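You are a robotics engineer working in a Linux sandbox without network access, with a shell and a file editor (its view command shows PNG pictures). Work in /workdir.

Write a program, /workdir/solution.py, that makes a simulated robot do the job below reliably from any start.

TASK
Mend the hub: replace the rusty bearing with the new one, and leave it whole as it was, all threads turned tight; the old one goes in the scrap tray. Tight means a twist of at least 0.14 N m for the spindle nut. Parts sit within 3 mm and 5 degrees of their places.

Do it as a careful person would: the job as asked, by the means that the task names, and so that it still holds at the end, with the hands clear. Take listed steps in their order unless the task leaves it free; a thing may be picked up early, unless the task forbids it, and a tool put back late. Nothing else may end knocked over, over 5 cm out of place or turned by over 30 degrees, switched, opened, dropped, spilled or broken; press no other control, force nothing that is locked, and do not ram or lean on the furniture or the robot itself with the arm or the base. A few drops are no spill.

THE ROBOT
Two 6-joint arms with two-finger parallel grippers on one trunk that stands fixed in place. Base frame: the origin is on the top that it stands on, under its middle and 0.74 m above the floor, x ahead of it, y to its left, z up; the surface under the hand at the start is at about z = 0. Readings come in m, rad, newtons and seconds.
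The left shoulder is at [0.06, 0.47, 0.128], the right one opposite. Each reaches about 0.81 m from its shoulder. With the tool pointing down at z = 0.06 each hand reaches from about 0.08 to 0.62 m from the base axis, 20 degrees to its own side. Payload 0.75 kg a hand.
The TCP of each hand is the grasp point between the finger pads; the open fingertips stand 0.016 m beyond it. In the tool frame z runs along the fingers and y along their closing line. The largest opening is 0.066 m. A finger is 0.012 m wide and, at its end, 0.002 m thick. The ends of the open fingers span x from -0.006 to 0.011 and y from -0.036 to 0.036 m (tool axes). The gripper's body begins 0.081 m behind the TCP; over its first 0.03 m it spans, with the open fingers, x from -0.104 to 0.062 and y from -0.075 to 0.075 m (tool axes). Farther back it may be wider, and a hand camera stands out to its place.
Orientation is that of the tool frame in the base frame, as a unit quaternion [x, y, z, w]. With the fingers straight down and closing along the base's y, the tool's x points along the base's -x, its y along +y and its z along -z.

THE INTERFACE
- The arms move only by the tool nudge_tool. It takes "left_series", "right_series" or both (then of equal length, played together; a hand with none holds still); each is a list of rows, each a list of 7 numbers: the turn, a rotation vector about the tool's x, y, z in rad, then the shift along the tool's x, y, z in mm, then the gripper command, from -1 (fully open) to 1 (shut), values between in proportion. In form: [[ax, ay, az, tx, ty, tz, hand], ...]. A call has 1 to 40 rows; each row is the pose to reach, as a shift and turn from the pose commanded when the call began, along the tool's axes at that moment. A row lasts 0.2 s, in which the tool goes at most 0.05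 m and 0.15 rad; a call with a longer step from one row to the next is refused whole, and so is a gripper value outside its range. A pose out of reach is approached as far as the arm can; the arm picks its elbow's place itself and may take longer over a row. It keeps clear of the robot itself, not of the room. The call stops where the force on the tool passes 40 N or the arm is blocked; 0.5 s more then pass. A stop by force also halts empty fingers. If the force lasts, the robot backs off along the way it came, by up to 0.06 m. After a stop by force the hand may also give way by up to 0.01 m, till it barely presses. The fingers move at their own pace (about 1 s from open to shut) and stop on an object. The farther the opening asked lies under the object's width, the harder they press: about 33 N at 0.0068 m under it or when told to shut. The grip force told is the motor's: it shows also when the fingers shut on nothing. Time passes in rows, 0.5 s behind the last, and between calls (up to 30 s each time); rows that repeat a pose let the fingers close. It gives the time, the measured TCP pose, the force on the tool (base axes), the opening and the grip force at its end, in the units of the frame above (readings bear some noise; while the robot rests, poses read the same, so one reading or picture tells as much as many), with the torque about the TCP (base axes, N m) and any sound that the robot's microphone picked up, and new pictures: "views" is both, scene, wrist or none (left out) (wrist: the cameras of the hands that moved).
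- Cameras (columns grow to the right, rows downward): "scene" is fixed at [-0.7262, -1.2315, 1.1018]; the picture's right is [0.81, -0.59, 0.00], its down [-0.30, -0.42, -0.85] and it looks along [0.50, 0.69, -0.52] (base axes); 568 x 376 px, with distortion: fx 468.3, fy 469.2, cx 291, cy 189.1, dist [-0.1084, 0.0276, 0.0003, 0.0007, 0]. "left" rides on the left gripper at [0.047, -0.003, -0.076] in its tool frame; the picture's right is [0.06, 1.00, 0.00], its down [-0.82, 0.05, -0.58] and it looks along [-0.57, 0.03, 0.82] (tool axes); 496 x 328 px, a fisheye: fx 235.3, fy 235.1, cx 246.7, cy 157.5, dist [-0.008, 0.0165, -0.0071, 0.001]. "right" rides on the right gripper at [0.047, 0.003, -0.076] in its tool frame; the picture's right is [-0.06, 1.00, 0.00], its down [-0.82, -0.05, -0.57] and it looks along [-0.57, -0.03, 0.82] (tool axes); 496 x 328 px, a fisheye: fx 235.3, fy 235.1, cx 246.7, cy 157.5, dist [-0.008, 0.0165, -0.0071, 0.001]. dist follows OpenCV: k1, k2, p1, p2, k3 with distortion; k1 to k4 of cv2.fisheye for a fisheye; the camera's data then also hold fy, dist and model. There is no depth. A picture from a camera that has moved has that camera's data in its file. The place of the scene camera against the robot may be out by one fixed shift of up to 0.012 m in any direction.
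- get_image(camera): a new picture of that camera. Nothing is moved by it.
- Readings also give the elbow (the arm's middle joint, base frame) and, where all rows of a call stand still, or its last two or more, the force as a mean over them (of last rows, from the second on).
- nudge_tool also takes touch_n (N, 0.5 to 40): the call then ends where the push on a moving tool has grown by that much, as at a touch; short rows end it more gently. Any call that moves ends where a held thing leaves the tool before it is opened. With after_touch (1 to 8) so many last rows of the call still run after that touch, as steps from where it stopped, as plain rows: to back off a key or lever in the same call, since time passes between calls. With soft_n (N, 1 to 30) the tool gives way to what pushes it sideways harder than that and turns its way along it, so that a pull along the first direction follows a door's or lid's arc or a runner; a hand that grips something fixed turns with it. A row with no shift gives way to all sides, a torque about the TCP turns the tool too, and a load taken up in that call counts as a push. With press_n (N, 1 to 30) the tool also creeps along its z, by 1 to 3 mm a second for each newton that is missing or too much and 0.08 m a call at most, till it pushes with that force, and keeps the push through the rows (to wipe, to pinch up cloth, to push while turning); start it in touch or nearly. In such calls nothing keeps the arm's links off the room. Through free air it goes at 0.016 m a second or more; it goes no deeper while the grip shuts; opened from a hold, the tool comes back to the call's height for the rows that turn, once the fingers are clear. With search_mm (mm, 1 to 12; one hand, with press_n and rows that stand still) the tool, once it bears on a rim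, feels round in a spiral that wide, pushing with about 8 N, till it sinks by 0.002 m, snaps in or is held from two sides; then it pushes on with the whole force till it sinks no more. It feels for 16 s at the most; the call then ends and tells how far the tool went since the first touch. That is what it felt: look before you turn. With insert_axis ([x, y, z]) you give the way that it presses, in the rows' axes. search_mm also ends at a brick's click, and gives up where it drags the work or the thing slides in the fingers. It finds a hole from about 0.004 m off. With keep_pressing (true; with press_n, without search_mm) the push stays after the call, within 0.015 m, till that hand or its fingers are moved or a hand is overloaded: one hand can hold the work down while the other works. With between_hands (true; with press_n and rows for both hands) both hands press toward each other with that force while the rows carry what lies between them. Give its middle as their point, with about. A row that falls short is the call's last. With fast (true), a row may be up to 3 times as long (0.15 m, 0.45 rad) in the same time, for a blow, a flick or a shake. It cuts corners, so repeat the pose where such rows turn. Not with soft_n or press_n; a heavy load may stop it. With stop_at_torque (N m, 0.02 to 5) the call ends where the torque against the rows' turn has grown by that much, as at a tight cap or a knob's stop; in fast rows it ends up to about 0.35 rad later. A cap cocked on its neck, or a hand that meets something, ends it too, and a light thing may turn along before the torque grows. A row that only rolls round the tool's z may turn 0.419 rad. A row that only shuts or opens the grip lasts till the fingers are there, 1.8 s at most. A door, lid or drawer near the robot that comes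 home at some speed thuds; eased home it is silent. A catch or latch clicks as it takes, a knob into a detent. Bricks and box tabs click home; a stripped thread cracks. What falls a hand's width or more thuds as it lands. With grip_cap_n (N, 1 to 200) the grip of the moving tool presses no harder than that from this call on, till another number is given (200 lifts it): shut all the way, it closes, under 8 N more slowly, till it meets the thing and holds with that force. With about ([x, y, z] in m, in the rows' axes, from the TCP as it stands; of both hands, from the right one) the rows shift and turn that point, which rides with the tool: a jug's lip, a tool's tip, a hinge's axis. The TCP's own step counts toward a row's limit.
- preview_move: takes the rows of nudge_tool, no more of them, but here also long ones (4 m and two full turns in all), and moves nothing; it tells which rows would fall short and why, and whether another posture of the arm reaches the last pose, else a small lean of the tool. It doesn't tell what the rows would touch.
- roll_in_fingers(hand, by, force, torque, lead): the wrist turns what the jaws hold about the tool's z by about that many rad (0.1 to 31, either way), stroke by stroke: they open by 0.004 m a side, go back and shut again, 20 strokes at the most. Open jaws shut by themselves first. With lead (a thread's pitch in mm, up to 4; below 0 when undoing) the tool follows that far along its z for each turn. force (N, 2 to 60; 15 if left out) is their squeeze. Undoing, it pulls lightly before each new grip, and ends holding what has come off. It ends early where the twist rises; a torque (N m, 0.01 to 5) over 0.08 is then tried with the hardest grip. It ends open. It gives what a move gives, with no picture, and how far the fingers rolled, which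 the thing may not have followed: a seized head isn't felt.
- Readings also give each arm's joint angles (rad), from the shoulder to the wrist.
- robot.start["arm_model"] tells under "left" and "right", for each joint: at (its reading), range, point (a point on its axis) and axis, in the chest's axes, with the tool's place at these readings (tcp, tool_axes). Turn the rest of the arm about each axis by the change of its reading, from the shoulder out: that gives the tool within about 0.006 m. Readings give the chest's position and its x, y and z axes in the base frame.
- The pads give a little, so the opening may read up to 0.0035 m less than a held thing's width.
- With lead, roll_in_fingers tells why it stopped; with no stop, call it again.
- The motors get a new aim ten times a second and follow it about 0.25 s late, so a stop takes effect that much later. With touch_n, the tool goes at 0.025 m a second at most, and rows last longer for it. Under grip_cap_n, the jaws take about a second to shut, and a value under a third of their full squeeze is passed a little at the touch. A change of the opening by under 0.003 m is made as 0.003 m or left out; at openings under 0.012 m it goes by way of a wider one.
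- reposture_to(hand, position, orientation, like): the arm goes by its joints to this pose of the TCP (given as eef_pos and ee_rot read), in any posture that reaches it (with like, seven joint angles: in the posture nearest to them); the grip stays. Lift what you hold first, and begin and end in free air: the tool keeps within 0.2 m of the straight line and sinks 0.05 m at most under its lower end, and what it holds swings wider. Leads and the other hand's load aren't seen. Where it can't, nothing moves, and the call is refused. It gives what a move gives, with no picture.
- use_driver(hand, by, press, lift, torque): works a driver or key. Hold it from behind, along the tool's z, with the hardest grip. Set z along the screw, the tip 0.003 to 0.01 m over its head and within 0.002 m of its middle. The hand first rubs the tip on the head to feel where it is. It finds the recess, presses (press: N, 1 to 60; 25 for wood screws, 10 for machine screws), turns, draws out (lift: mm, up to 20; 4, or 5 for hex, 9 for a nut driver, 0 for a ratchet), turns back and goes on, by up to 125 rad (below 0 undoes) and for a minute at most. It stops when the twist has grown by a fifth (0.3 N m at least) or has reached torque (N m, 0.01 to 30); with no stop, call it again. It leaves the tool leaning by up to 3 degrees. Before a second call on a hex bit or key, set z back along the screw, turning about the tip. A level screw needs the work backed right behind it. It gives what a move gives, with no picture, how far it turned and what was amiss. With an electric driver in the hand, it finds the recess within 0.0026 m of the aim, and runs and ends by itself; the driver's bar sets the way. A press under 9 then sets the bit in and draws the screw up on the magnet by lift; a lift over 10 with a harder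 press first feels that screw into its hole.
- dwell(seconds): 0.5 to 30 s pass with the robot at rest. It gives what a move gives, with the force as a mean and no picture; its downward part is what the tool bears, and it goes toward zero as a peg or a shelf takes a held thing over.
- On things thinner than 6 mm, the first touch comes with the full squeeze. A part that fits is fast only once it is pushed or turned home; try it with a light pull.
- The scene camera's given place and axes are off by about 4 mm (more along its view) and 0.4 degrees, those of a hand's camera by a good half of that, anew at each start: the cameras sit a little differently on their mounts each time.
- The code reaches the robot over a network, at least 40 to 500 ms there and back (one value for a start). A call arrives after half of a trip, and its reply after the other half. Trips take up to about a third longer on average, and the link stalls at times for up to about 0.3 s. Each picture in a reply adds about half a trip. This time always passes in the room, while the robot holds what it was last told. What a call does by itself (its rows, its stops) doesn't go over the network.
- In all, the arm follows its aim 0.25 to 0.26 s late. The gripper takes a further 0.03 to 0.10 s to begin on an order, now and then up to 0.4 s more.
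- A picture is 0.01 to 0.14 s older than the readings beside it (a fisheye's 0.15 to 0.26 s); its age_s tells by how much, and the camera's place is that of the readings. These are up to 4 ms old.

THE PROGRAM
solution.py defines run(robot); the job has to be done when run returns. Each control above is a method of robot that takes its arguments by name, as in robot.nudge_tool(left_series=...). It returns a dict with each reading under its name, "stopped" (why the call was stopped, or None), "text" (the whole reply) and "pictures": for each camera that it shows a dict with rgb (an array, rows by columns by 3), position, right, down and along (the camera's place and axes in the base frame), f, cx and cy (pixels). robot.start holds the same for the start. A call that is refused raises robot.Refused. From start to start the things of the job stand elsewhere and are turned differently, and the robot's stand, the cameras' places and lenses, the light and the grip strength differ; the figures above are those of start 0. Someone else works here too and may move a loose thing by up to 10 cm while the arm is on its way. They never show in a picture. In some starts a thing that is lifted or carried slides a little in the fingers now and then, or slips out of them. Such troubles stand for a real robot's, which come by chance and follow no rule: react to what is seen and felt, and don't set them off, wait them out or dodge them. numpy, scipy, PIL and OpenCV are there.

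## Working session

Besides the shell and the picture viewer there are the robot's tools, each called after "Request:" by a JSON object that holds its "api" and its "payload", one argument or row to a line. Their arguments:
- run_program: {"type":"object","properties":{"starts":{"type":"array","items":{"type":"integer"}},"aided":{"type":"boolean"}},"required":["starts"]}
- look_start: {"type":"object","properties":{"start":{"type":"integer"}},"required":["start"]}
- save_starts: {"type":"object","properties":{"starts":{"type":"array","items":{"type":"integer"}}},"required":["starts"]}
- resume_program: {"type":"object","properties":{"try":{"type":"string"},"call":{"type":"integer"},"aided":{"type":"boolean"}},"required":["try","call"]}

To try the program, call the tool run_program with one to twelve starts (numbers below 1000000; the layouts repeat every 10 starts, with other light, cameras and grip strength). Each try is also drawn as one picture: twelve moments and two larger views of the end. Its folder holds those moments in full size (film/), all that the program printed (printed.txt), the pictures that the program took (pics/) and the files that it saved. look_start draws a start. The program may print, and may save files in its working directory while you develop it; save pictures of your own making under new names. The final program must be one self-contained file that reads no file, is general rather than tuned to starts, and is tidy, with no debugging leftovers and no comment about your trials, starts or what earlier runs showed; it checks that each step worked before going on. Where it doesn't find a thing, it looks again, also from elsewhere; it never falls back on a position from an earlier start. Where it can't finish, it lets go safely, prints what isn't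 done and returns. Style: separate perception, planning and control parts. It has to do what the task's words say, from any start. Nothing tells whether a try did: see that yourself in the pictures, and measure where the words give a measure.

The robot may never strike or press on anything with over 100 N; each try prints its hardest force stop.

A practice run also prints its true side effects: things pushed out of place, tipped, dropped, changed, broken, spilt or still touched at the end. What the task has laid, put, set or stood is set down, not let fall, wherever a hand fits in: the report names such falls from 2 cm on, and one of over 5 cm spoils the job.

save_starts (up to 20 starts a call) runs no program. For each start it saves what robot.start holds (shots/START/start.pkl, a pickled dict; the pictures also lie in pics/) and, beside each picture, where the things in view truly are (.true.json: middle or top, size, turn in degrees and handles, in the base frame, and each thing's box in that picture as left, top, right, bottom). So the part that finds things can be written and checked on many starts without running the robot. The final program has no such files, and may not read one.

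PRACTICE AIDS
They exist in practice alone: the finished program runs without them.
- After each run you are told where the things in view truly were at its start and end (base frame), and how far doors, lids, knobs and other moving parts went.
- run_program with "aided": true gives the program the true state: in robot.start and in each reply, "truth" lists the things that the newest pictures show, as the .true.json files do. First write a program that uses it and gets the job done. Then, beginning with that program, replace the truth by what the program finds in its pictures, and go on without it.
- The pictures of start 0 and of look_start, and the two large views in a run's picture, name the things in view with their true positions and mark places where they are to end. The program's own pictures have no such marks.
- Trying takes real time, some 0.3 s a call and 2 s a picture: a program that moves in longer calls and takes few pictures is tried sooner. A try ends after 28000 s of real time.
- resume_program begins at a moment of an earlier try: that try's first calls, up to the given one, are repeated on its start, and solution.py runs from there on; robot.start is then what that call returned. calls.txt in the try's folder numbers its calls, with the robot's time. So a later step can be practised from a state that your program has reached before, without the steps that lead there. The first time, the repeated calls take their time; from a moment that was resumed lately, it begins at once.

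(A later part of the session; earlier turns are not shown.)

```bash
cd /workdir && cat src/13_find.py src/20_plan.py
```

```text
def fit(view, shape, guess, radius, depth, lean=0.01):
    """The best pose of a shape within radius of a guess and within depth of its height."""
    spread = np.r_[[2 * radius] * 2, max(depth, 0.0005) / 2, lean, lean, 0.2]
    rough = [pose for spin in np.arange(0, shape.period or 0.1, 0.13)
             for pose in search(view, shape, replace(guess, axes=guess.axes @ turn(spin * UP)), radius, depth)]
    return best_of(refine(view, shape, pose, spread, Pose(guess.place, pose.axes))
                   for pose in sorted(rough, key=lambda pose: -pose.score)[:4])


def fit_leaning(view, base, tip, guess, radius, depth, lean):
    """A tall thing by its base and then by its tip, which shows how it leans."""
    low, high = base.points[:, 2].mean(), tip.points[:, 2].mean()
    foot = fit(view, base, guess, radius, depth, min(lean, 0.04))
    head = fit(view, tip, foot, 0.003 + (high - low) * lean, 0.0)
    axes = turn_between(foot.axes[:, 2], unit(head.along(high) - foot.along(low))) @ foot.axes
    return Pose(foot.along(low) - low * axes[:, 2], axes)


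def fit_hub(view, guess, radius, depth, lean=0.03, spin=np.pi / 4, capped=False):
    """The hub by its flange and its top, which may be the cap; then by its studs as well."""
    base, top, tubes = HUB_RINGS[:2], HUB_RINGS[2:], HUB_TUBES
    if capped:
        lift = CAP.seat - HUB.seat
        top = [(points + lift * UP, tangents) for points, tangents in CAP_RINGS]
        tubes = [(0.0, 0.026, FLANGE_TOP, 0.072), (0.0, 0.0215, 0.0, 0.028 + lift)]
    flange, tip, rims, whole = (Shape.of(*outlines, tubes=tubes) for outlines in
                                (base, top, [*base, *top], [*base, *top, *stud_outlines()]))
    spread = np.r_[[0.004] * 3, min(lean, 0.06), min(lean, 0.06), 0.1]
    poses = [fit(view, rims, guess, radius, depth, min(lean, 0.04))]
    if lean > 0.04:
        poses.append(fit_leaning(view, flange, tip, guess, radius, depth, lean))
        poses.append(fit_leaning(view, flange, tip, poses[-1], 0.004, 0.004, 0.06))
    return best_of(refine(view, whole, refine(view, whole, best_spin(view, whole, pose, spin), spread), spread)
                   for pose in poses)


def fit_part(view, part, guess, radius, depth, lean=0.02):
    """A part near a guess. Only where it stands upright is it tried at every spin."""
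    if part is HUB:
        return fit_hub(view, guess, radius, depth)
    return fit(view, part.shape if guess.tilt < 1 else replace(part.shape, period=0.0), guess, radius, depth, lean)


def fit_twice(views, part, guesses, radius, depth):
    """The pose of a part that two views agree on best. Parallax between them and a wrong colour count against it."""
    fits = sorted((fit_part(views[0], part, guess, radius, depth, 0.04) for guess in guesses), key=part.merit)
    shape, base = replace(part.shape, period=0.0), unit(views[1].camera.place - views[0].camera.place)
    agreed = []
    for first in fits[-24:]:
        second = fit(views[1], shape, first, 0.006, 0.002, 0.04)
        parallax = abs((part.middle(second) - part.middle(first)) @ base)
        doubt = 50 * max(parallax - 0.002, 0.0) + colour_doubt(views[0], part, first)
        agreed.append(replace(first, score=np.sqrt(first.score * second.score) - doubt))
    return max(agreed, key=part.merit)


def fit_seated(view, part, seat):
    """A part in its place round the spindle."""
    pose = fit(view, with_tubes(part.shape, SPINDLE_TUBES, part.seat), seat, 0.003, 0.006, 0.03)
    return replace(pose, score=pose.score - colour_doubt(view, part, pose))


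def fit_held(view, part, guess, hand):
    """A part in the fingers of a hand: near a guess, unless it is seen much better slid or tipped."""
    shape, middle = replace(part.shape, period=0.0), part.middle(guess)
    fits = [(0.0, fit(view, shape, guess, 0.004, 0.003, 0.02))]
    for angle in np.arange(-4, 5) * 0.2 if fits[0][1].score < SURE else []:
        spin = turn(angle * hand.axes[:, 1])
        pose = fit(view, shape, Pose(middle + spin @ (guess.place - middle), spin @ guess.axes), 0.007, 0.009, 0.03)
        _, y, z = part.middle(hand.local(pose))
        if abs(y) < 0.002 and z < FINGER_REACH + part.extent(pose.tilt):
            fits.append((0.08 + 0.2 * abs(angle), pose))
    return max(fits, key=lambda entry: entry[1].score - entry[0])[1]


def fit_fixture(view, guess, radius, depth, lean):
    """The bare fixture, by its plate and the spindle's tip."""
    rough = fit_leaning(view, BARE_PLATE, SPINDLE_TIP, guess, radius, depth, lean)
    return refine(view, FIXTURE, rough, np.r_[[0.004] * 3, 0.03, 0.03, 0.1])


def hide_stack(view, axis, places):
    """Leave the edges of the spindle's tip and of the parts known to be round it out of a view."""
    outlines, tubes = [(SPINDLE_TIP.points, SPINDLE_TIP.tangents)], list(SPINDLE_TUBES)
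    for part, pose in places.items():
        outlines.append((pose.apply(part.shape.points) - axis, part.shape.tangents @ pose.axes.T))
        tubes += [(inner, outer, foot + part.seat, top + part.seat) for inner, outer, foot, top in part.shape.tubes]
    stack = Shape.of(*outlines, tubes=tubes)
    view.hide_edges(stack, fit(view, stack, Pose(axis), 0.004, 0.003, 0.02))


def blobs(mask, least):
    """The cells of each patch of a mask that has some size, the largest first."""
    count, labels, stats, _ = cv2.connectedComponentsWithStats(mask.astype(np.uint8))
    order = sorted(range(1, count), key=lambda k: -stats[k, cv2.CC_STAT_AREA])
    return [np.argwhere(labels == k) for k in order if stats[k, cv2.CC_STAT_AREA] >= least]


def find_capped_hub(view):
    """The hub under the red patch that looks most like it."""
    red = (view.chroma[..., 0] > 0.35) & (view.chroma[..., 1] < 0.4 * view.chroma[..., 0]) & (view.usable > 0)
    places = [view.on_level(cells.mean(axis=0)[::-1], CAP.seat + 0.025) for cells in blobs(red, 150)[:3]]
    return best_of(fit_hub(view, Pose(at_height(place, HUB.seat)), 0.02, 0.015, 0.2, capped=True) for place in places)


def colour_doubt(view, part, pose):
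    """How much the colour at a pose speaks against a part. It alone tells the two inner bearings apart."""
    pixels = view.project(pose.apply(circle(0.8 * part.radius, part.height / 2)[0]))
    colours = sample(view.tint, pixels)[sample(view.usable, pixels) > 0.99]
    if not part.colour or not len(colours):
        return 0.0
    colour, twin = np.median(colours, axis=0), {RUSTY: FRESH, FRESH: RUSTY}.get(part, part)
    off, off_twin = (norm(colour - np.clip(colour, *each.colour)) for each in (part, twin))
    return 1.0 if off_twin < off else 1.2 * max(off - 0.03, 0.0)


def oddness(view, z):
    """For each cell, from 0 to 1, how unlike bare wood it looks at a height."""
    shade = cv2.medianBlur(np.clip(view.bright, 0, 255).astype(np.uint8), 51)
    odd = np.maximum(np.linalg.norm(view.tint, axis=2) / 0.2, np.abs(np.log((view.bright + 5) / (shade + 5.0))) / 0.5)
    return sample((np.minimum(odd, 1) * view.usable).astype(np.float32), view.project(GRID + z * UP))


def peaks(values, least, allowed):
    """The places where a map is higher than all round, the highest first."""
    cells = np.argwhere((values >= cv2.dilate(values, np.ones((7, 7)))) & (values > least) & allowed)
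    return [GRID[tuple(cell)] for cell in sorted(cells, key=lambda cell: -values[tuple(cell)])]


def find_upright(views, part, allowed):
    """The poses in which some view shows a part standing on the bench, the likeliest first."""
    poses, found, size = [], [], part.radius / CELL
    for view in views:
        odd = oddness(view, part.height / 2)
        patches = cv2.GaussianBlur(odd, (0, 0), 0.6 * size) - cv2.GaussianBlur(odd, (0, 0), 1.8 * size)
        poses += [fit_part(view, part, Pose(place), 0.012, 0.012, 0.01) for place in peaks(patches, 0.08, allowed)[:8]]
    for pose in sorted(poses, key=lambda pose: -pose.score):
        if pose.score > 0.3 and all(apart(pose.place, other.place) > 0.03 for other in found):
            found.append(Pose(at_height(pose.place, 0.0), turn(pose.yaw * UP), pose.score))
    return found


def looks_of(view):
    """The colour of each cell just above the bench, and whether it is seen."""
    pixels = view.project(GRID + 0.01 * UP)
    return sample(np.dstack([view.chroma, 0.5 * np.log(view.bright + 6)]), pixels), sample(view.usable, pixels) > 0.99


def find_changes(earlier, views, part, allowed):
    """Where something of a part's size has appeared since the earlier looks from the same places."""
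    change = seen = np.zeros(GRID.shape[:2])
    for (old, was_seen), view in zip(earlier, views):
        new, usable = looks_of(view)
        usable &= was_seen
        new -= np.median((new - old)[usable], axis=0)
        beyond = np.maximum(new - cv2.dilate(old, np.ones((3, 3))), cv2.erode(old, np.ones((3, 3))) - new)
        change = change + usable * np.clip(beyond.max(axis=2) / 0.15, 0, 1) * oddness(view, 0.01)
        seen = seen + usable
    return peaks(cv2.GaussianBlur(change / np.maximum(seen, 1.5), (0, 0), 0.6 * part.radius / CELL), 0.08, allowed)


def find_tray(views):
    """The yellow tray's pose, with the share of its area that was seen as its score."""
    seen = yellow = np.zeros(GRID.shape[:2])
    for view in views:
        pixels = view.project(GRID + TRAY_HEIGHT * 0.8 * UP)
        usable, colour = sample(view.usable, pixels) > 0.99, sample(view.tint, pixels)
        seen, yellow = seen + usable, yellow + usable * (colour[..., 1] > 0.35) * (np.abs(colour[..., 0]) < 0.2)
    patches = blobs(closed(yellow > 0.45 * seen + 0.01, 0.01), 0.15 * TRAY_SIZE.prod() / CELL ** 2)
    if not patches:
        return Pose(np.zeros(3))
    middle, size, angle = cv2.minAreaRect(GRID[tuple(patches[0].T)][:, :2].astype(np.float32))
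    yaw = np.radians(angle) + (size[0] < size[1]) * np.pi / 2
    return Pose(np.r_[middle, 0.0], turn(yaw * UP), float(np.prod(size) / TRAY_SIZE.prod()))


def free_wood(views, axis):
    """The cells that most views show as wood; round the hub, which hides them, one is enough."""
    seen = wood = np.zeros(GRID.shape[:2])
    for view in views:
        pixels = view.project(GRID)
        usable, colour = sample(view.usable, pixels) > 0.99, sample(view.tint, pixels)
        seen, wood = seen + usable, wood + usable * (np.abs(colour) < [0.12, 0.16]).all(axis=2)
    return without_specks(~closed(wood <= 0.6 * seen * ~cells_round(axis, ROUND_FIXTURE), 0.01))


def without_specks(free, area=0.003):
    for cells in blobs(~free, 1):
        free[tuple(cells.T)] = len(cells) * CELL ** 2 < area
    return free


def closed(mask, radius):
    size = 2 * round(radius / CELL) + 1
    disc = cv2.getStructuringElement(cv2.MORPH_ELLIPSE, (size, size))
    return cv2.morphologyEx(mask.astype(np.uint8), cv2.MORPH_CLOSE, disc) > 0


def cells_round(place, radius):
    return np.linalg.norm((GRID - place)[..., :2], axis=2) < radius


# ---------------------------------------------------------------- planning

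TALL = 0.28
MAST = np.zeros(3)
MAST_RADIUS = 0.04
STUD_YAW = 1.4
STUD_LEAN = 0.49
STUD_OPENING = 0.024
PAD = np.array([FINGER_MIDDLE, 0.0, 0.007])
HUB_HIGH = SPINDLE_TOP + 0.016
HUB_LOW = 0.07
LEAN_RANGE = -0.75, 0.6
ROLLS = np.radians(np.arange(-135, 136, 15))
ASKEW = 0.15
ASIDE = 0.022


def hand_points(opening):
    """Points in the tool frame that outline the fingers, their rail, the cameras and the wrist."""
    half = [[FINGER_MIDDLE, opening / 2 + 0.003, FINGER_REACH], [0.062, 0.015, -0.07]]
    half += [[x * width, opening / 2 + out, z] for x in (-1, 1) for width, out, z in
             ((0.014, 0.015, -0.01), (0.028, 0.028, -0.045))]
    half += [[x, y, -0.075] for x in (-0.03, 0.0, 0.03) for y in (0.025, 0.05, 0.075)]
    half += [[x, y, -0.085] for x in (-0.104, -0.085, -0.065, -0.045) for y in (0.0, 0.024)]
    half += [[-0.104, y, -0.115] for y in (0.0, 0.024)]
    half += [[x, 0.035, z] for x in (-0.035, 0.035) for z in (-0.13, -0.17, -0.21)]
    return np.vstack([half, np.array(half) * [1, -1, 1]])


def grasp_over(foot, tips, yaw):
    """The hand with its fingers down round an axis, their tips at some height over its foot."""
    axes = hand_axes(yaw)
    return Pose(foot + (tips + FINGER_REACH) * UP - FINGER_MIDDLE * axes[:, 0], axes)


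def grasp_round(part, pose, yaw, lean):
    """The hand with its fingertips just past the middle of a part."""
    axes = hand_axes(yaw, lean)
    past = part.height / 2 - part.grip + 0.003 * np.sin(pose.tilt)
    return Pose(part.middle(pose) + axes @ [-FINGER_MIDDLE, 0.0, past - FINGER_REACH], axes)


def steadied(pose):
    """A pose without the small tilt that the camera lends an upright thing."""
    return Pose(pose.place, turn(pose.yaw * UP), pose.score) if pose.tilt < ASKEW else pose


def squared(part, pose, yaw):
    """The nearest yaw at which the jaws meet a part squarely: across its axis, or on its flats."""
    if np.sin(pose.tilt) > ASKEW:
        return yaw + wrap(bearing_of(pose.axes[:, 2]) - yaw, np.pi)
    return yaw + wrap(pose.yaw - np.pi / 2 - yaw, part.shape.period) if part.shape.period else yaw


@dataclass
class Load:
    """A part in the fingers, with its pose in the tool frame."""
    part: Part
    pose: Pose

    @property
    def lean(self):
        """How the hand has to lean for the part to stand upright."""
        return float(np.arctan2(self.pose.axes[0, 2], -self.pose.axes[2, 2]))

    def hand_over(self, place, yaw, tilt=0.0):
        """The hand that holds the part with its lowest point at a place, as upright as it can or at a tilt."""
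        axes = hand_axes(yaw, np.clip(self.lean * (abs(self.lean) > 0.05) + tilt, *LEAN_RANGE))
        middle = place + self.part.extent(Pose(place, axes).carry(self.pose).tilt) * UP
        return Pose(middle - axes @ self.part.middle(self.pose), axes)


def leaning(arm, place):
    """The hand leaning out to its own side, where its camera looks straight down."""
    return Pose(np.asarray(place, float), hand_axes(arm.outward * STUD_YAW, STUD_LEAN))


def out_of_the_way(arm):
    return leaning(arm, [0.2, arm.outward * 0.33, 0.32])


def stud_near(hub, angle):
    """The heading of that stud of a hub which lies nearest to a heading."""
    return angle + wrap(hub.yaw - angle, np.pi / 2)


def stud_grasp(arm, hub, angle):
    """The left hand on the stud near a heading, or the right hand on the stud opposite."""
    stud = hub.apply(arm.outward * STUD_CIRCLE * heading(stud_near(hub, angle) - hub.yaw) + HUB.grip * UP)
    return leaning(arm, stud - leaning(arm, stud).axes @ PAD)


def posts_of(part, pose):
    """The room that a part takes, as upright posts."""
    if part is not HUB:
        return [(part.middle(pose), part.radius + 0.005, max(part.span(pose)[1], 0.02))]
    studs = [pose.apply(STUD_CIRCLE * heading(k * np.pi / 2)) for k in range(4)]
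    return [(place, radius, pose.place[2] + height) for place, radius, height in
            [(pose.place, HUB.radius + 0.003, FLANGE_TOP), (pose.place, 0.03, HUB.height),
             *((stud, 0.009, STUD_TOP) for stud in studs)]]


def tray_cells(tray, margin=0.0):
    return (np.abs((GRID - tray.place) @ tray.axes)[..., :2] < TRAY_SIZE / 2 + margin).all(axis=2)


def rear_cells(free):
    """The cells that show no wood because the mast hides them or the bench has ended."""
    x, y = GRID[..., 0], GRID[..., 1]
    return (x < -0.03) & cells_round(MAST, 0.1) | (x < np.percentile(x[free], 1) + 0.04) & (np.abs(y) < 0.33)


def distance_to(cells):
    return CELL * cv2.distanceTransform((~cells).astype(np.uint8), cv2.DIST_L2, 5)


def shortfall(value, wanted):
    return np.maximum(wanted - value, 0.0)


@dataclass
class HubPlan:
    """Where the hub waits, the heading near which the left hand takes a stud, and how awkward that is."""
    spot: np.ndarray
    angle: float
    cost: float


class Bench:
    """What is known of the bench: the spindle's foot, the bare wood, the tray, and where the parts are."""

    def __init__(self):
        self.axis = self.free = self.tray = self.hub_plan = None
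        self.places, self.lost, self.bad_spots, self.misses = {}, {}, [], []

    def seat(self, part):
        return Pose(self.axis + part.seat * UP)

    def on_bench(self, part):
        return part in self.places and part.span(self.places[part])[0] < 0.02

    def in_tray(self, part):
        offset = self.tray.local(self.places[part]).place
        return self.on_bench(part) and (np.abs(offset[:2]) < TRAY_SIZE / 2 - 0.012).all()

    def in_line(self, pose):
        return pose.tilt < ASKEW and apart(pose.place, self.axis) < 0.005

    def in_seat(self, part, pose):
        return self.in_line(pose) and abs(pose.place[2] - part.seat) < 0.005

    def threaded(self, part):
        """Whether a part is upright round the spindle."""
        return part in self.places and self.in_line(self.places[part])

    def seated(self, part):
        return part in self.places and self.in_seat(part, self.places[part])

    def lookalikes(self, part):
        """The parts round the spindle whose edges may be taken for those of a grey ring."""
        return {other: pose for other, pose in self.places.items()
                if other is not part and self.threaded(other) and other.seat + other.height > part.seat - 0.005}

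    def miss(self, part):
        """Note that a part was not where it seemed to be."""
        if part in self.places:
            self.misses.append((part, part.middle(self.places[part])))

    def belief(self, part, pose, last):
        """How likely a find is: more so where the part was last, unless it has been missed there."""
        misses = sum(other is part and norm(place - part.middle(pose)) < 0.008 for other, place in self.misses)
        stayed = last is not None and apart(part.middle(pose), part.middle(last)) < 0.006 + 0.1 * part.radius
        return part.merit(pose) + 0.08 * stayed - 0.1 * misses

    def set_hub(self, place):
        """Note where the hub stands. The outer bearing rides in it, unless it lies on the bench."""
        self.places[HUB] = replace(self.places[HUB], place=place)
        if not self.on_bench(OUTER):
            self.places[OUTER] = Pose(place + (OUTER.seat - HUB.seat) * UP)

    def clear_of_rim(self, hand):
        """A hand's pose, raised a little if its fingertips would close on the hub's barrel."""
        hub, tips = self.places.get(HUB), hand.along(FINGER_REACH)
        rise = hub.place[2] + HUB.height + 0.0015 - tips[2] if hub and apart(tips, hub.place) < 0.03 else 0.0
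        return hand.shifted(rise * UP) if 0.0 < rise < 0.012 else hand

    def top(self):
        """The height of the highest thing on the spindle."""
        return max([SPINDLE_TOP] + [part.span(pose)[1] for part, pose in self.places.items()])

    def open_to(self, part):
        """The cells where a part may have come to lie: on or by the wood, the tray and the fixture."""
        cells = (distance_to(self.free) < 0.03) | tray_cells(self.tray) | cells_round(self.axis, ROUND_FIXTURE)
        cells &= ~cells_round(self.axis, 0.03) & ~cells_round(MAST, MAST_RADIUS + 0.01)
        for other in filter(self.on_bench, self.places):
            cells &= ~cells_round(other.middle(self.places[other]), min(other.radius, 0.03)) | (other is part)
        return cells

    def small_posts(self):
        """The room that the spindle's stack and the small parts on the bench take."""
        parked = [part for part in self.places if self.on_bench(part) and part is not HUB]
        return [(self.axis, CAP.radius, CAP.seat + CAP.height),
                *(post for part in parked for post in posts_of(part, self.places[part]))]

    def planner(self, without=(), posts=()):
        taken = [post for part, pose in self.places.items() if part not in without for post in posts_of(part, pose)]
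        return Planner(self, [*taken, *posts])

    def hub_parking(self, arms, without=(), angles=None):
        stack = [part for part in self.places if part is HUB or not self.on_bench(part)]
        return self.planner([*stack, *without]).hub_parking(arms, self.places[HUB], angles)

    def parking(self, arms, part):
        """A spot for a small part that leaves room for the hub."""
        kept = [] if self.on_bench(HUB) else [(self.hub_plan.spot, HUB.radius + 0.01, HUB.height)]
        return self.planner(posts=kept).parking(arms, part)


class Planner:
    """Finds room on the bench for parts and hands. Posts are (place, radius, height)."""

    LEVELS = np.array([0.001, 0.015, 0.036, 0.05, 0.075, 0.101, 0.115, 0.15, TALL + 0.005])

    def __init__(self, bench, posts):
        axis, tray = bench.axis, bench.tray
        low = cells_round(axis, ROUND_FIXTURE) | tray_cells(tray, 0.03) | rear_cells(bench.free)
        low |= without_specks(bench.free | low, 0.006) & ~cells_round(MAST, 0.1)
        heights = np.where(bench.free, 0.0, np.where(low, 0.013, TALL))
        heights[tray_cells(tray)] = TRAY_HEIGHT
        heights[tray_cells(tray, -0.012)] = TRAY_FLOOR
        fixed = [(MAST, MAST_RADIUS, 2 * TALL), (axis, 0.025, RUSTY.seat), (axis, 0.012, SPINDLE_TOP)]
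        for place, radius, height in fixed + posts:
            heights = np.maximum(heights, height * cells_round(place, radius))
        self.axis = axis
        self.distances = np.array([distance_to(heights >= level) - distance_to(heights < level)
                                   for level in self.LEVELS])
        usable = np.all([self.distances[0] > 0.025, *(~cells_round(spot, 0.025) for spot in bench.bad_spots)], axis=0)
        self.spots = GRID[::2, ::2][usable[::2, ::2]]

    def room(self, points):
        """How far each point is from the nearest thing that stands higher than it."""
        cells = np.round((points - GRID[0, 0])[..., :2] / CELL).astype(int)
        cells = np.clip(cells, 0, np.array(GRID.shape[:2]) - 1)
        level = np.maximum(np.searchsorted(self.LEVELS, points[..., 2] - 0.005) - 1, 0)
        return self.distances[level, cells[..., 0], cells[..., 1]]

    def hand_room(self, pose, opening, shifts=np.zeros((1, 3))):
        return self.room(pose.apply(hand_points(opening)) + shifts[:, None]).min(axis=1)

    def awkwardness(self, arm, hand, opening):
        """How much room a hand lacks, and a little for a wrist that is far from mid roll."""
        lacks = shortfall(self.room(hand.apply(hand_points(opening))), 0.035)
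        roll = abs(wrap(hand_yaw(hand.axes) - arm.chain.facing(hand.place)))
        return lacks.max() + lacks.mean() + 0.003 * roll + 0.1 * shortfall(-roll, -2.6)

    def roomiest(self, arm, place, hand_at, opening):
        """Of the hand's poses over a place at all yaws, the one with the most room."""
        return min((hand_at(arm.chain.facing(place) + roll) for roll in ROLLS),
                   key=lambda hand: self.awkwardness(arm, hand, opening))

    def viewpoints(self, arm, place):
        """Two poses side by side above a place, as low, as near and as upright as there is room for; or none."""
        for (back, lean), above in product(((0.0, 0.0), (0.0, 0.55), (0.06, 0.3), (0.12, 0.0)), (0.025, 0.05, 0.09)):
            all_axes = [hand_axes(arm.chain.facing(place) + roll, lean) for roll in ROLLS]
            pairs = [[Pose(place + above * UP + axes @ [back, aside, -FINGER_REACH], axes) for aside in (-ASIDE, ASIDE)]
                     for axes in all_axes]
            pairs = [pair for pair in pairs if min(self.hand_room(hand, FULL_OPENING)[0] for hand in pair) >= 0.01]
            if pairs:
                return min(pairs, key=lambda pair: sum(self.awkwardness(arm, hand, FULL_OPENING) for hand in pair))
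        return []

    def grasps(self, arm, part, pose, opening, failed):
        """The yaws and leans at which to take a part, the best first: along its axis, roomy, and not as has failed."""
        costs, atop = {}, part.middle(pose)[2] > OUTER.seat + OUTER.height
        for roll in ROLLS:
            yaw = squared(part, pose, arm.chain.facing(pose.place) + roll)
            along = np.arctan2(pose.axes[:, 2] @ heading(yaw), pose.axes[2, 2]) * (pose.tilt > ASKEW)
            for lean in (0.0,) if atop else (np.clip(along, *LEAN_RANGE), 0.0, -0.35, 0.3, *LEAN_RANGE):
                hand = grasp_round(part, pose, yaw, lean)
                cost = self.awkwardness(arm, hand, opening) + 0.02 * abs(lean - along) + 0.015 * (lean != along)
                cost += sum(0.05 * shortfall(norm(turn_vector(hand.axes @ axes.T)), 0.6) for axes in failed)
                costs[round(yaw, 3), round(lean, 3)] = cost
        return sorted(costs, key=costs.get)

    def detour(self, arm, start, end):
        """A pose halfway between two others, set aside if the hand needs room on the way."""
        middle = arm.chain.between(start, end, 2)[0]
        across = heading(bearing_of(end.place - start.place) + np.pi / 2)

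        def cost(aside):
            via = middle.shifted(aside * across)
            way = arm.chain.between(start, via, 5) + arm.chain.between(via, end, 5)
            room = [self.hand_room(pose, FULL_OPENING)[0] for pose in way]
            return shortfall(np.array(room), 0.03).sum() + 0.05 * abs(aside)

        return middle.shifted(min((0.0, 0.03, -0.03, 0.06, -0.06), key=cost) * across)

    def parking(self, arms, part):
        """A free spot near the spindle where these arms reach a small part."""
        hands = [grasp_over(np.zeros(3), part.grip, yaw) for yaw in np.arange(-np.pi, np.pi, np.pi / 6)]
        room = np.max([self.hand_room(hand, FULL_OPENING, self.spots) for hand in hands], axis=0)
        lacks = 2 * shortfall(self.room(self.spots), part.radius + 0.03) + shortfall(room, 0.03)
        for arm in arms:
            out = np.linalg.norm((self.spots - arm.chain.shoulder)[:, :2], axis=1)
            lacks += shortfall(out, 0.2) + shortfall(-out, -0.47 if len(arms) == 1 else -0.53)
        return self.spots[np.argmin(10 * lacks + np.linalg.norm(self.spots - self.axis, axis=1))]

    def hub_parking(self, arms, hub, angles):
        """A free spot that both hands reach with the hub, and which studs they take, unless that is given."""
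        choices = []
        for angle in angles or (np.pi / 2 - 0.25, np.pi / 2 + 0.25):
            lacks = (shortfall(self.room(self.spots), 0.055)
                     + shortfall(self.room(self.spots + 0.022 * UP), HUB.radius + 0.02))
            strain = np.zeros(len(self.spots))
            for arm in arms:
                hand = stud_grasp(arm, replace(hub, place=np.zeros(3)), angle)
                wrist = hand.along(-WRIST_BEHIND) + HUB_LOW * UP
                reach = np.linalg.norm(self.spots + wrist - arm.chain.shoulder, axis=1)
                lacks += shortfall(self.hand_room(hand, STUD_OPENING, self.spots), 0.02) + shortfall(-reach, -0.57)
                strain = np.maximum(strain, reach)
            cost = 30 * lacks + strain + 8 * shortfall(-strain, -0.525) + np.linalg.norm(self.spots - self.axis, axis=1)
            choices.append(HubPlan(self.spots[cost.argmin()], angle, cost.min()))
        return min(choices, key=lambda plan: plan.cost)
```

```bash
cd /workdir && cat src/30_arm.py src/40_hand.py
```

```text
# ----------------------------------------------------------------- control

JOINTS = [0, 1, 3, 4, 5, 6]


class Trouble(Exception):
    """A step did not work."""


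def leans(hand):
    return bool(hand.axes[2, 2] > -0.96)


class Chain:
    """The kinematics of one arm."""

    def __init__(self, model, chest):
        self.zero = np.array(model["at"])[JOINTS]
        self.points = chest.apply(np.array(model["point"])[JOINTS])
        axes = np.array(model["axis"])[JOINTS] @ chest.axes.T
        self.axes = axes / np.linalg.norm(axes, axis=1, keepdims=True)
        self.tool = chest.carry(Pose(np.array(model["tcp"]),
                                     Rotation.from_matrix(np.transpose(model["tool_axes"])).as_matrix()))
        self.shoulder = self.points[1]

    def forward(self, angles):
        """The tool's pose and its Jacobian."""
        link, points, axes = Pose(np.zeros(3)), [], []
        for point, axis, angle in zip(self.points, self.axes, angles - self.zero):
            points.append(link.apply(point))
            axes.append(link.axes @ axis)
            spin = turn(axis * angle)
            link = link.carry(Pose(point - spin @ point, spin))
        tool = link.carry(self.tool)
        return tool, np.vstack([np.cross(axes, tool.place - points).T, np.transpose(axes)])

    def inverse(self, pose, angles):
        for _ in range(40):
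            tool, jacobian = self.forward(angles)
            error = np.r_[pose.place - tool.place, turn_vector(pose.axes @ tool.axes.T)]
            if norm(error) < 1e-6:
                break
            step = np.linalg.solve(jacobian.T @ jacobian + 1e-6 * np.eye(6), jacobian.T @ error)
            angles = angles + step * min(1.0, 0.3 / np.abs(step).max())
        return angles

    def facing(self, place):
        """The heading from the shoulder to a place: there the wrist is at mid roll."""
        return bearing_of(place - self.shoulder)

    def unwound(self, pose):
        facing = self.facing(pose.along(-WRIST_BEHIND))
        return facing + wrap(hand_yaw(pose.axes) - facing)

    def rows_needed(self, start, end, step):
        spin = self.unwound(end) - self.unwound(start)
        lean = norm(turn_vector(end.axes @ (turn(spin * UP) @ start.axes).T))
        return int(np.ceil(max(norm(end.place - start.place) / step, np.hypot(spin, lean) / 0.11, 1)))

    def between(self, start, end, count):
        """Poses on the straight way from start to end, the wrist rolling within its range."""
        spin = self.unwound(end) - self.unwound(start)
        lean = turn_vector(turn(-spin * UP) @ end.axes @ start.axes.T)
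        return [Pose(start.place + t * (end.place - start.place), turn(t * spin * UP) @ turn(t * lean) @ start.axes)
                for t in np.arange(1, count + 1) / count]


class Arm:
    """One arm. Its joints stick within a band round their command, which it leads them by."""

    def __init__(self, robot, side):
        self.robot, self.side = robot, side
        self.outward = 1 if side == "left" else -1
        start = robot.start
        self.chain = Chain(start["arm_model"][side],
                           Pose(np.array(start["chest position"]), np.transpose(start["chest axes"])))
        self.errors = {}
        self.edge = np.full(6, 0.5)
        self.jaw = -1.0
        self.heard = ""
        self.read(start)
        self.anchor()
        picture = start["pictures"][side]
        self.mount = calibrate_mount(picture, self.reading.local(camera_of(picture)), self.opening)
        self.cast = colour_cast(picture, self.mount, self.opening)

    def read(self, reply):
        self.stopped = reply.get("stopped")
        self.heard += " ".join(line for line in reply.get("text", "").splitlines() if line.startswith("heard"))
        self.reading = Pose(np.array(reply[self.side + "_eef_pos"], float),
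                            Rotation.from_quat(reply[self.side + "_ee_rot"]).as_matrix())
        angles = np.array(reply[self.side + "_joint angles"], float)[JOINTS]
        self.angles = self.chain.inverse(self.reading, angles)
        self.opening = reply[self.side + "_gripper_width"]
        self.force = np.array(reply[self.side + "_contact_force"], float)
        self.torque = np.array(reply[self.side + "_torque"], float)

    def _error(self, pose):
        """What puts a reading right, as learnt with the hand upright or leaning like this."""
        tilt, shift = self.errors.get(leans(pose), self.errors.get(not leans(pose), np.zeros((2, 3))))
        return turn(turn(self.chain.facing(pose.place) * UP) @ tilt), shift

    @property
    def pose(self):
        """Where the hand truly is, as far as that is known."""
        tilt, shift = self._error(self.reading)
        return Pose(self.reading.place + shift, tilt @ self.reading.axes)

    def levelled(self, upright):
        """Where an upright thing stands that the camera saw leaning."""
        fix = turn_between(upright.axes[:, 2], UP)
        return Pose(self.pose.place + fix @ (upright.place - self.pose.place), fix @ upright.axes, upright.score)

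    def calibrate(self, upright, place):
        """Learn the hand's errors from how its camera saw an upright thing at a known place."""
        tilt, shift = self._error(self.reading)
        tilt = turn_vector(turn_between(upright.axes[:, 2], UP) @ tilt)
        shift = shift + place - self.levelled(upright).place
        self.errors[leans(self.reading)] = turn(-self.chain.facing(self.reading.place) * UP) @ tilt, shift
        self.anchor()

    def _led(self, angles):
        """The command that holds the joints at these angles, each at its edge of the band."""
        reach = apart(self.chain.forward(angles)[0].along(-WRIST_BEHIND), self.chain.shoulder)
        width = np.array([2, 8 + 66 * reach, 11, 2.5, 6, 2]) * 1e-3
        middle = np.array([0, -3 - 42 * reach, 3, 8, -4, 0]) * 1e-3
        return self.chain.forward(angles + middle + (self.edge - 0.5) * width)[0]

    def anchor(self):
        """Take the hand to stand free where it is read."""
        self.planned = self.angles
        self.command = self._led(self.angles)
        self.aim = self.pose

    def ends_of_way(self, goal):
        """The planned pose and the goal, both as they would be read."""
        self.aim = goal
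        tilt, shift = self._error(goal)
        return self.chain.forward(self.planned)[0], Pose(goal.place - shift, tilt.T @ goal.axes)

    def commands_along(self, poses):
        commands, angles = [], self.planned
        for pose in poses:
            angles = self.chain.inverse(pose, angles)
            moving = np.abs(angles - self.planned) > 0.0012
            self.edge = np.where(moving, angles > self.planned, self.edge)
            self.planned = np.where(moving, angles, self.planned)
            commands.append(self._led(self.planned))
        return commands

    def rows_to(self, commands):
        steps = [self.command.local(command) for command in commands]
        return [[*turn_vector(step.axes).tolist(), *(1000 * step.place).tolist(), self.jaw] for step in steps]

    def call(self, rows, **options):
        return send({self: rows}, **options)

    def reaches(self, goal):
        """Whether the hand gets down to a goal without the arm meeting the robot itself."""
        way = self.chain.between(self.pose, Pose(at_height(goal.place, 0.2), goal.axes), 4)
        reply = self.robot.preview_move(**{self.side + "_series": self.rows_to([*way, goal])})
        return "fall short" not in reply["text"]

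    def lead(self, goal, step=0.03):
        """Carry the command on to a goal, whether or not the hand has followed so far."""
        return lead_together({self: goal}, step)

    def move(self, goal, step=0.03):
        self.anchor()
        if not self.lead(goal, step):
            raise Trouble(f"the {self.side} arm was stopped on its way: {self.stopped}")

    def settle(self, goal, within=0.0008, step=0.03):
        """Move till the hand is read at the goal. Stuck joints slip in jumps, so each new try has a run-up."""
        self.move(goal, step)
        for _ in range(4):
            off = goal.local(self.pose)
            if norm(off.place * [1, 1, 0.5]) < within and norm(turn_vector(off.axes)) < 12 * within:
                break
            self.anchor()
            commands, nearer = [], self.chain.between(self.pose, goal, 4)[2 if norm(off.place) < 0.003 else 3]
            for pose in (nearer.shifted(0.012 * UP), nearer):
                ends = self.ends_of_way(pose)
                commands += self.commands_along(self.chain.between(*ends, max(self.chain.rows_needed(*ends, step), 3)))
                commands.append(commands[-1])
            if not play({self: commands[:-1]}):
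                raise Trouble(f"the {self.side} arm was stopped: {self.stopped}")
        if norm(self.pose.place - goal.place) > 0.006 + 2 * within:
            raise Trouble(f"the {self.side} hand does not get to its place")

    def ease(self):
        """Take the strain off a hand that bears on something."""
        ease_together([self])

    def set_jaws(self, opening):
        self.jaw = float(np.clip(1 - 2 * opening / FULL_OPENING, -1, 1))

    def jaws(self, opening):
        self.set_jaws(opening)
        self.call([[0.0] * 6 + [self.jaw]] * 2)

    def lower(self, z, step=0.004):
        """Go straight down to a height; True if the hand comes to bear on something before."""
        return lower_together([self], self.aim.place[2] - z, step)

    def feel_down(self):
        """Press lightly and circle, till the hand sinks past the rim that has caught it."""
        down = self.reading.axes.T @ -UP
        self.call([[0.0] * 6 + [self.jaw]] * 3, press_n=8, search_mm=3, insert_axis=down.tolist())
        self.anchor()

    def roll(self, angle, pace=0.4, **options):
        """Turn the wrist alone, anticlockwise from above; False if it was stopped."""
        steps = int(np.ceil(abs(angle) / pace))
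        for first in range(0, steps, 36):
            count = min(steps - first, 36)
            rows = [[0.0, 0.0, -angle * min(k, count) / steps, 0.0, 0.0, 0.0, self.jaw] for k in range(1, count + 3)]
            if not self.call(rows, **options):
                return False
        self.edge[5] = angle > 0
        self.anchor()
        return True

    def look(self):
        picture = self.robot.get_image(camera=self.side)["pictures"][self.side]
        view = View(picture, self.pose.carry(self.mount), self.cast)
        for outline in finger_outlines(self.opening):
            view.hide(self.pose.apply(outline))
        return view


def send(rows, **options):
    """One call with rows for one arm or both; False if it was stopped or refused."""
    arms = list(rows)
    robot = arms[0].robot
    try:
        reply = robot.nudge_tool(**{arm.side + "_series": rows[arm] for arm in arms}, **options)
    except robot.Refused as refusal:
        reply = {**robot.dwell(seconds=0.5), "stopped": str(refusal)}
    for arm in arms:
        arm.read(reply)
        if arm.stopped:
            arm.edge = np.full(6, 0.5)
            arm.anchor()
    return not reply["stopped"]


def play(commands):
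    """Send equally long lists of commands to the arms; False if they were stopped."""
    if any(norm(poses[0].place - arm.command.place) > 0.04 for arm, poses in commands.items()):
        commands = {arm: arm.chain.between(arm.command, poses[0], 2) + poses[1:] for arm, poses in commands.items()}
    for first in range(0, len(next(iter(commands.values()))), 38):
        rows = {}
        for arm, poses in commands.items():
            batch = poses[first:first + 38]
            rows[arm], arm.command = arm.rows_to(batch + batch[-1:] * 2), batch[-1]
        if not send(rows):
            return False
    return True


def lead_through(stages, step):
    """Carry the commands of the arms on through one set of goals after the other."""
    commands = {arm: [] for arm in stages[0]}
    for goals in stages:
        ways = {arm: arm.ends_of_way(goal) for arm, goal in goals.items()}
        count = max(arm.chain.rows_needed(*ends, step) for arm, ends in ways.items())
        for arm, ends in ways.items():
            commands[arm] += arm.commands_along(arm.chain.between(*ends, count))
    return play(commands)


def lead_together(goals, step):
    return lead_through([goals], step)


def ease_together(arms):
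    commands = {}
    for arm in arms:
        arm.edge, arm.planned, arm.aim = np.full(6, 0.5), arm.angles, arm.pose
        commands[arm] = arm.chain.between(arm.command, arm._led(arm.angles), 4)
    play(commands)


def lower_together(arms, depth, step):
    """Go down by a depth in steps; True as soon as the hands lag and the force has grown."""
    least_lag = least_force = np.inf
    for _ in range(int(np.ceil(depth / step))):
        if not lead_together({arm: arm.aim.shifted(-step * UP) for arm in arms}, 0.003):
            return True
        lag = np.mean([arm.pose.place[2] - arm.aim.place[2] for arm in arms])
        force = np.mean([arm.force[2] for arm in arms])
        if force - least_force > 3.5 and lag - least_lag > 0.003 or force > np.clip(least_force + 5.5, 11.5, 20):
            return True
        least_lag, least_force = min(least_lag + 0.0004, lag), min(least_force + 0.5, force)
    return False


class Hand(Arm):
    """An arm at work on the bench, and the small part in its fingers."""

    def __init__(self, robot, side, bench):
        super().__init__(robot, side)
        self.bench = bench
        self.partner = self.load = None
        self.failed = []

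    def over_spindle(self, tips):
        return grasp_over(self.bench.axis, tips, self.chain.facing(self.bench.axis))

    def travel(self, goal, within=0.0008):
        """Up, across above all that stands on the spindle, and down to a goal."""
        start = self.pose
        if apart(goal.place, start.place) > 0.04 or norm(turn_vector(goal.axes @ start.axes.T)) > 0.3:
            if norm(self.partner.pose.place - out_of_the_way(self.partner).place) > 0.03:
                stand_by(self.partner)
            hang = max(FINGER_REACH, start.place[2] - self.load_height() if self.load else 0.0)
            start, end = (Pose(at_height(pose.place, max(pose.place[2], self.bench.top() + hang + 0.018)), pose.axes)
                          for pose in (start, goal))
            for pose in (start, self.bench.planner().detour(self, start, end), end):
                self.move(pose)
                self.check_hold()
        self.settle(goal, within)
        self.check_hold()

    def look_for(self, part):
        view = self.look()
        if part in (WASHER, OUTER, SPACER) and apart(self.pose.place, self.bench.axis) < 0.06:
            hide_stack(view, self.bench.axis, self.bench.lookalikes(part))
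        return view

    def holds(self):
        return self.load is not None and self.opening > max(self.load.part.width - 0.006, SPINDLE_WIDTH + 0.002)

    def check_hold(self):
        if self.load and not self.holds():
            raise Trouble(f"the {self.load.part.name} slipped from the fingers")

    def load_height(self):
        return self.load.part.span(self.pose.carry(self.load.pose))[0]

    def grip(self, part, pose):
        self.jaws(0.0)
        if not -0.003 < self.opening - part.width < max(0.005, 2 * part.radius - part.width + 0.002):
            self.bench.miss(part)
            raise Trouble(f"the fingers do not find the {part.name}")
        held = self.pose.local(steadied(pose))
        self.load, self.heard = Load(part, held.shifted(part.middle(held) * [0, -1, 0])), ""

    def gauge(self):
        """Look how the part lies in the fingers, in which it may have slid or tipped."""
        self.check_hold()
        seen = fit_held(self.look(), self.load.part, self.pose.carry(self.load.pose), self.pose)
        if seen.score > SEEN:
            self.load.pose = self.pose.local(seen)

    def reach_seat(self, part):
        """Bring the open fingers round a part that sits in its place on the spindle; deeper if that has failed."""
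        if part is WASHER:
            self.set_jaws(2 * part.radius + 0.003)
            self.travel(self.over_spindle(HUB.seat + HUB.height + 0.006))
            self.lower(part.seat + FINGER_REACH - 0.008, 0.003)
            if self.pose.place[2] - FINGER_REACH > part.seat + part.height + 0.001:
                self.feel_down()
            self.ease()
        else:
            self.set_jaws(FULL_OPENING)
            self.travel(self.over_spindle(part.seat + part.height + 0.006))
            self.settle(self.over_spindle(part.seat + part.grip - 0.0015 * min(len(self.failed), 2)), step=0.01)
        self.failed.append(self.aim.axes)
        return self.bench.seat(part)

    def reach_for(self, part):
        """Bring the open fingers round a loose part, looking at it twice on the way."""
        pose, opening = self.bench.places[part], min(2 * part.radius + 0.018, FULL_OPENING)
        grasps = self.bench.planner(without=[part]).grasps(self, part, pose, opening, self.failed)
        yaw, lean = next((way for way in grasps[:20] if self.reaches(grasp_round(part, pose, *way))), grasps[0])
        self.failed.append(hand_axes(yaw, lean))
        self.set_jaws(FULL_OPENING)
        for above, radius in ((0.045, 0.025 if self.bench.on_bench(part) else 0.008), (0.01, 0.005)):
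            rise = 2 * part.extent(pose.tilt) - part.grip + above
            self.travel(grasp_round(part, pose, yaw, lean).shifted(rise * UP), 0.002)
            pose = fit_part(self.look_for(part), part, steadied(pose), radius, 0.003 + 0.4 * radius)
            if pose.score < SEEN:
                self.bench.miss(part)
                raise Trouble(f"the {part.name} is not where it was")
            yaw = squared(part, pose, yaw)
            self.set_jaws(opening)
        goal = grasp_round(part, steadied(pose), yaw, lean)
        if part is not WASHER or pose.tilt > ASKEW:
            self.settle(self.bench.clear_of_rim(goal), step=0.01)
            return pose
        self.settle(goal.shifted(0.008 * UP), step=0.01)
        if self.lower(goal.place[2] - 0.012, 0.003):
            self.ease()
            return Pose(at_height(pose.place, self.pose.place[2] - FINGER_REACH))
        self.settle(goal, step=0.01)
        return pose

    def take(self, part):
        """Grip a part where it is, and draw it up and off."""
        if part is NUT and self.bench.threaded(NUT):
            unscrew(self)
        else:
            self.grip(part, self.reach_seat(part) if self.bench.seated(part) else self.reach_for(part))
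        self.draw_up()
        self.failed, self.bench.misses = [], []

    def comes_free(self):
        """Pull lightly on what the hand holds; True if it follows."""
        start = self.pose.place[2]
        for _ in range(5):
            self.lead(self.aim.shifted(0.004 * UP), 0.004)
            if self.pose.place[2] > start + 0.003:
                return True
            if self.force[2] < -19:
                break
        self.ease()
        return False

    def draw_up(self):
        """Lift the load straight up; on the spindle, by small steps till it gives and then past the tip."""
        part, start, rise = self.load.part, self.pose, 0.02
        if apart(start.place, self.bench.axis) < 0.03:
            self.anchor()
            while self.pose.place[2] < start.place[2] + 0.012:
                moved = self.lead(self.aim.shifted(0.004 * UP), 0.004)
                self.check_hold()
                if not moved or self.aim.place[2] > start.place[2] + 0.06:
                    raise Trouble(f"the {part.name} does not come up")
            rise = max(SPINDLE_TOP + 0.01 - self.load_height(), 0.0)
        self.move(Pose(at_height(start.place, self.pose.place[2] + rise), start.axes), 0.008)
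        self.gauge()
        self.bench.places.pop(part, None)

    def let_go(self, spare=0.016):
        """Open and rise. Fingers that the hub's bore keeps from opening draw in again, or they would lift it."""
        part, width = self.load.part, self.opening
        self.ease()
        self.bench.places[part] = steadied(self.pose.carry(self.load.pose))
        self.load = None
        self.jaws(width + spare)
        if part is OUTER and self.opening < width + 0.002 and not self.bench.on_bench(part):
            self.jaws(width - 0.004)
        self.move(self.pose.shifted((max(part.height, part.width) - part.grip + 0.012) * UP), 0.01)

    def set_down(self, spot):
        part = self.load.part
        goal = self.bench.planner().roomiest(self, spot, partial(self.load.hand_over, spot), self.opening + 0.016)
        self.travel(goal.shifted(0.018 * UP), 0.002)
        borne = self.lower(goal.place[2] - 0.022)
        self.check_hold()
        if not borne or self.load_height() > spot[2] + 0.011:
            self.bench.bad_spots.append(spot)
            raise Trouble(f"the {part.name} does not come to stand")
        self.let_go()
        self.bench.places[part] = part.lying(self.bench.places[part])

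    def park(self, *others):
        """Set the load down where this hand and others can take it."""
        self.set_down(self.bench.parking([self, *others], self.load.part))

    def bring_over(self, height, yaw=None):
        """Hold the load over the spindle with its foot at a height."""
        foot = self.bench.axis + height * UP
        yaw = self.chain.facing(foot) if yaw is None else yaw
        self.travel(self.load.hand_over(foot, yaw), 0.002)
        self.gauge()
        self.settle(self.load.hand_over(foot, yaw), 0.0006)

    def slide_down(self, height, beyond=0.012):
        """Lower the load along the spindle till its foot is at a height, feeling past what catches it."""
        part = self.load.part
        for _ in range(3):
            self.lower(self.aim.place[2] - (self.load_height() - height) - beyond, 0.003)
            self.check_hold()
            if self.load_height() > height + 0.003 and part is not WASHER:
                self.feel_down()
            if self.load_height() < height + 0.003:
                return
        raise Trouble(f"the {part.name} does not go down the spindle")

    def clear(self):
        """Leave the work. What the fingers still hold is parked if it comes free; True if it was."""
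        self.ease()
        if self.holds() and self.comes_free():
            self.draw_up()
            self.park()
            return True
        if self.load and apart(self.pose.place, self.bench.axis) < 0.015:
            self.bench.places[self.load.part] = self.bench.seat(self.load.part)
        self.load = None
        if self.jaw > 0 and self.opening > 0.004:
            self.jaws(self.opening + 0.006)
        if self.pose.place[2] < 0.17:
            self.move(Pose(at_height(self.pose.place, 0.17), self.pose.axes), 0.01)
        return False

    def give_up(self):
        """Lower a load till something bears it, and open."""
        if self.holds():
            self.ease()
            self.lower(0.0)
            self.let_go(0.008)


def stand_by(*hands):
    """Up and out to the side, where a hand is in nobody's way."""
    for hand in hands:
        hand.anchor()
    low = {hand: Pose(at_height(hand.pose.place, 0.2), hand.pose.axes) for hand in hands if hand.pose.place[2] < 0.19}
    if low:
        lead_together(low, 0.03)
    for hand in hands:
        if not hand.load:
            hand.set_jaws(FULL_OPENING)
    lead_together({hand: out_of_the_way(hand) for hand in hands}, 0.03)
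```

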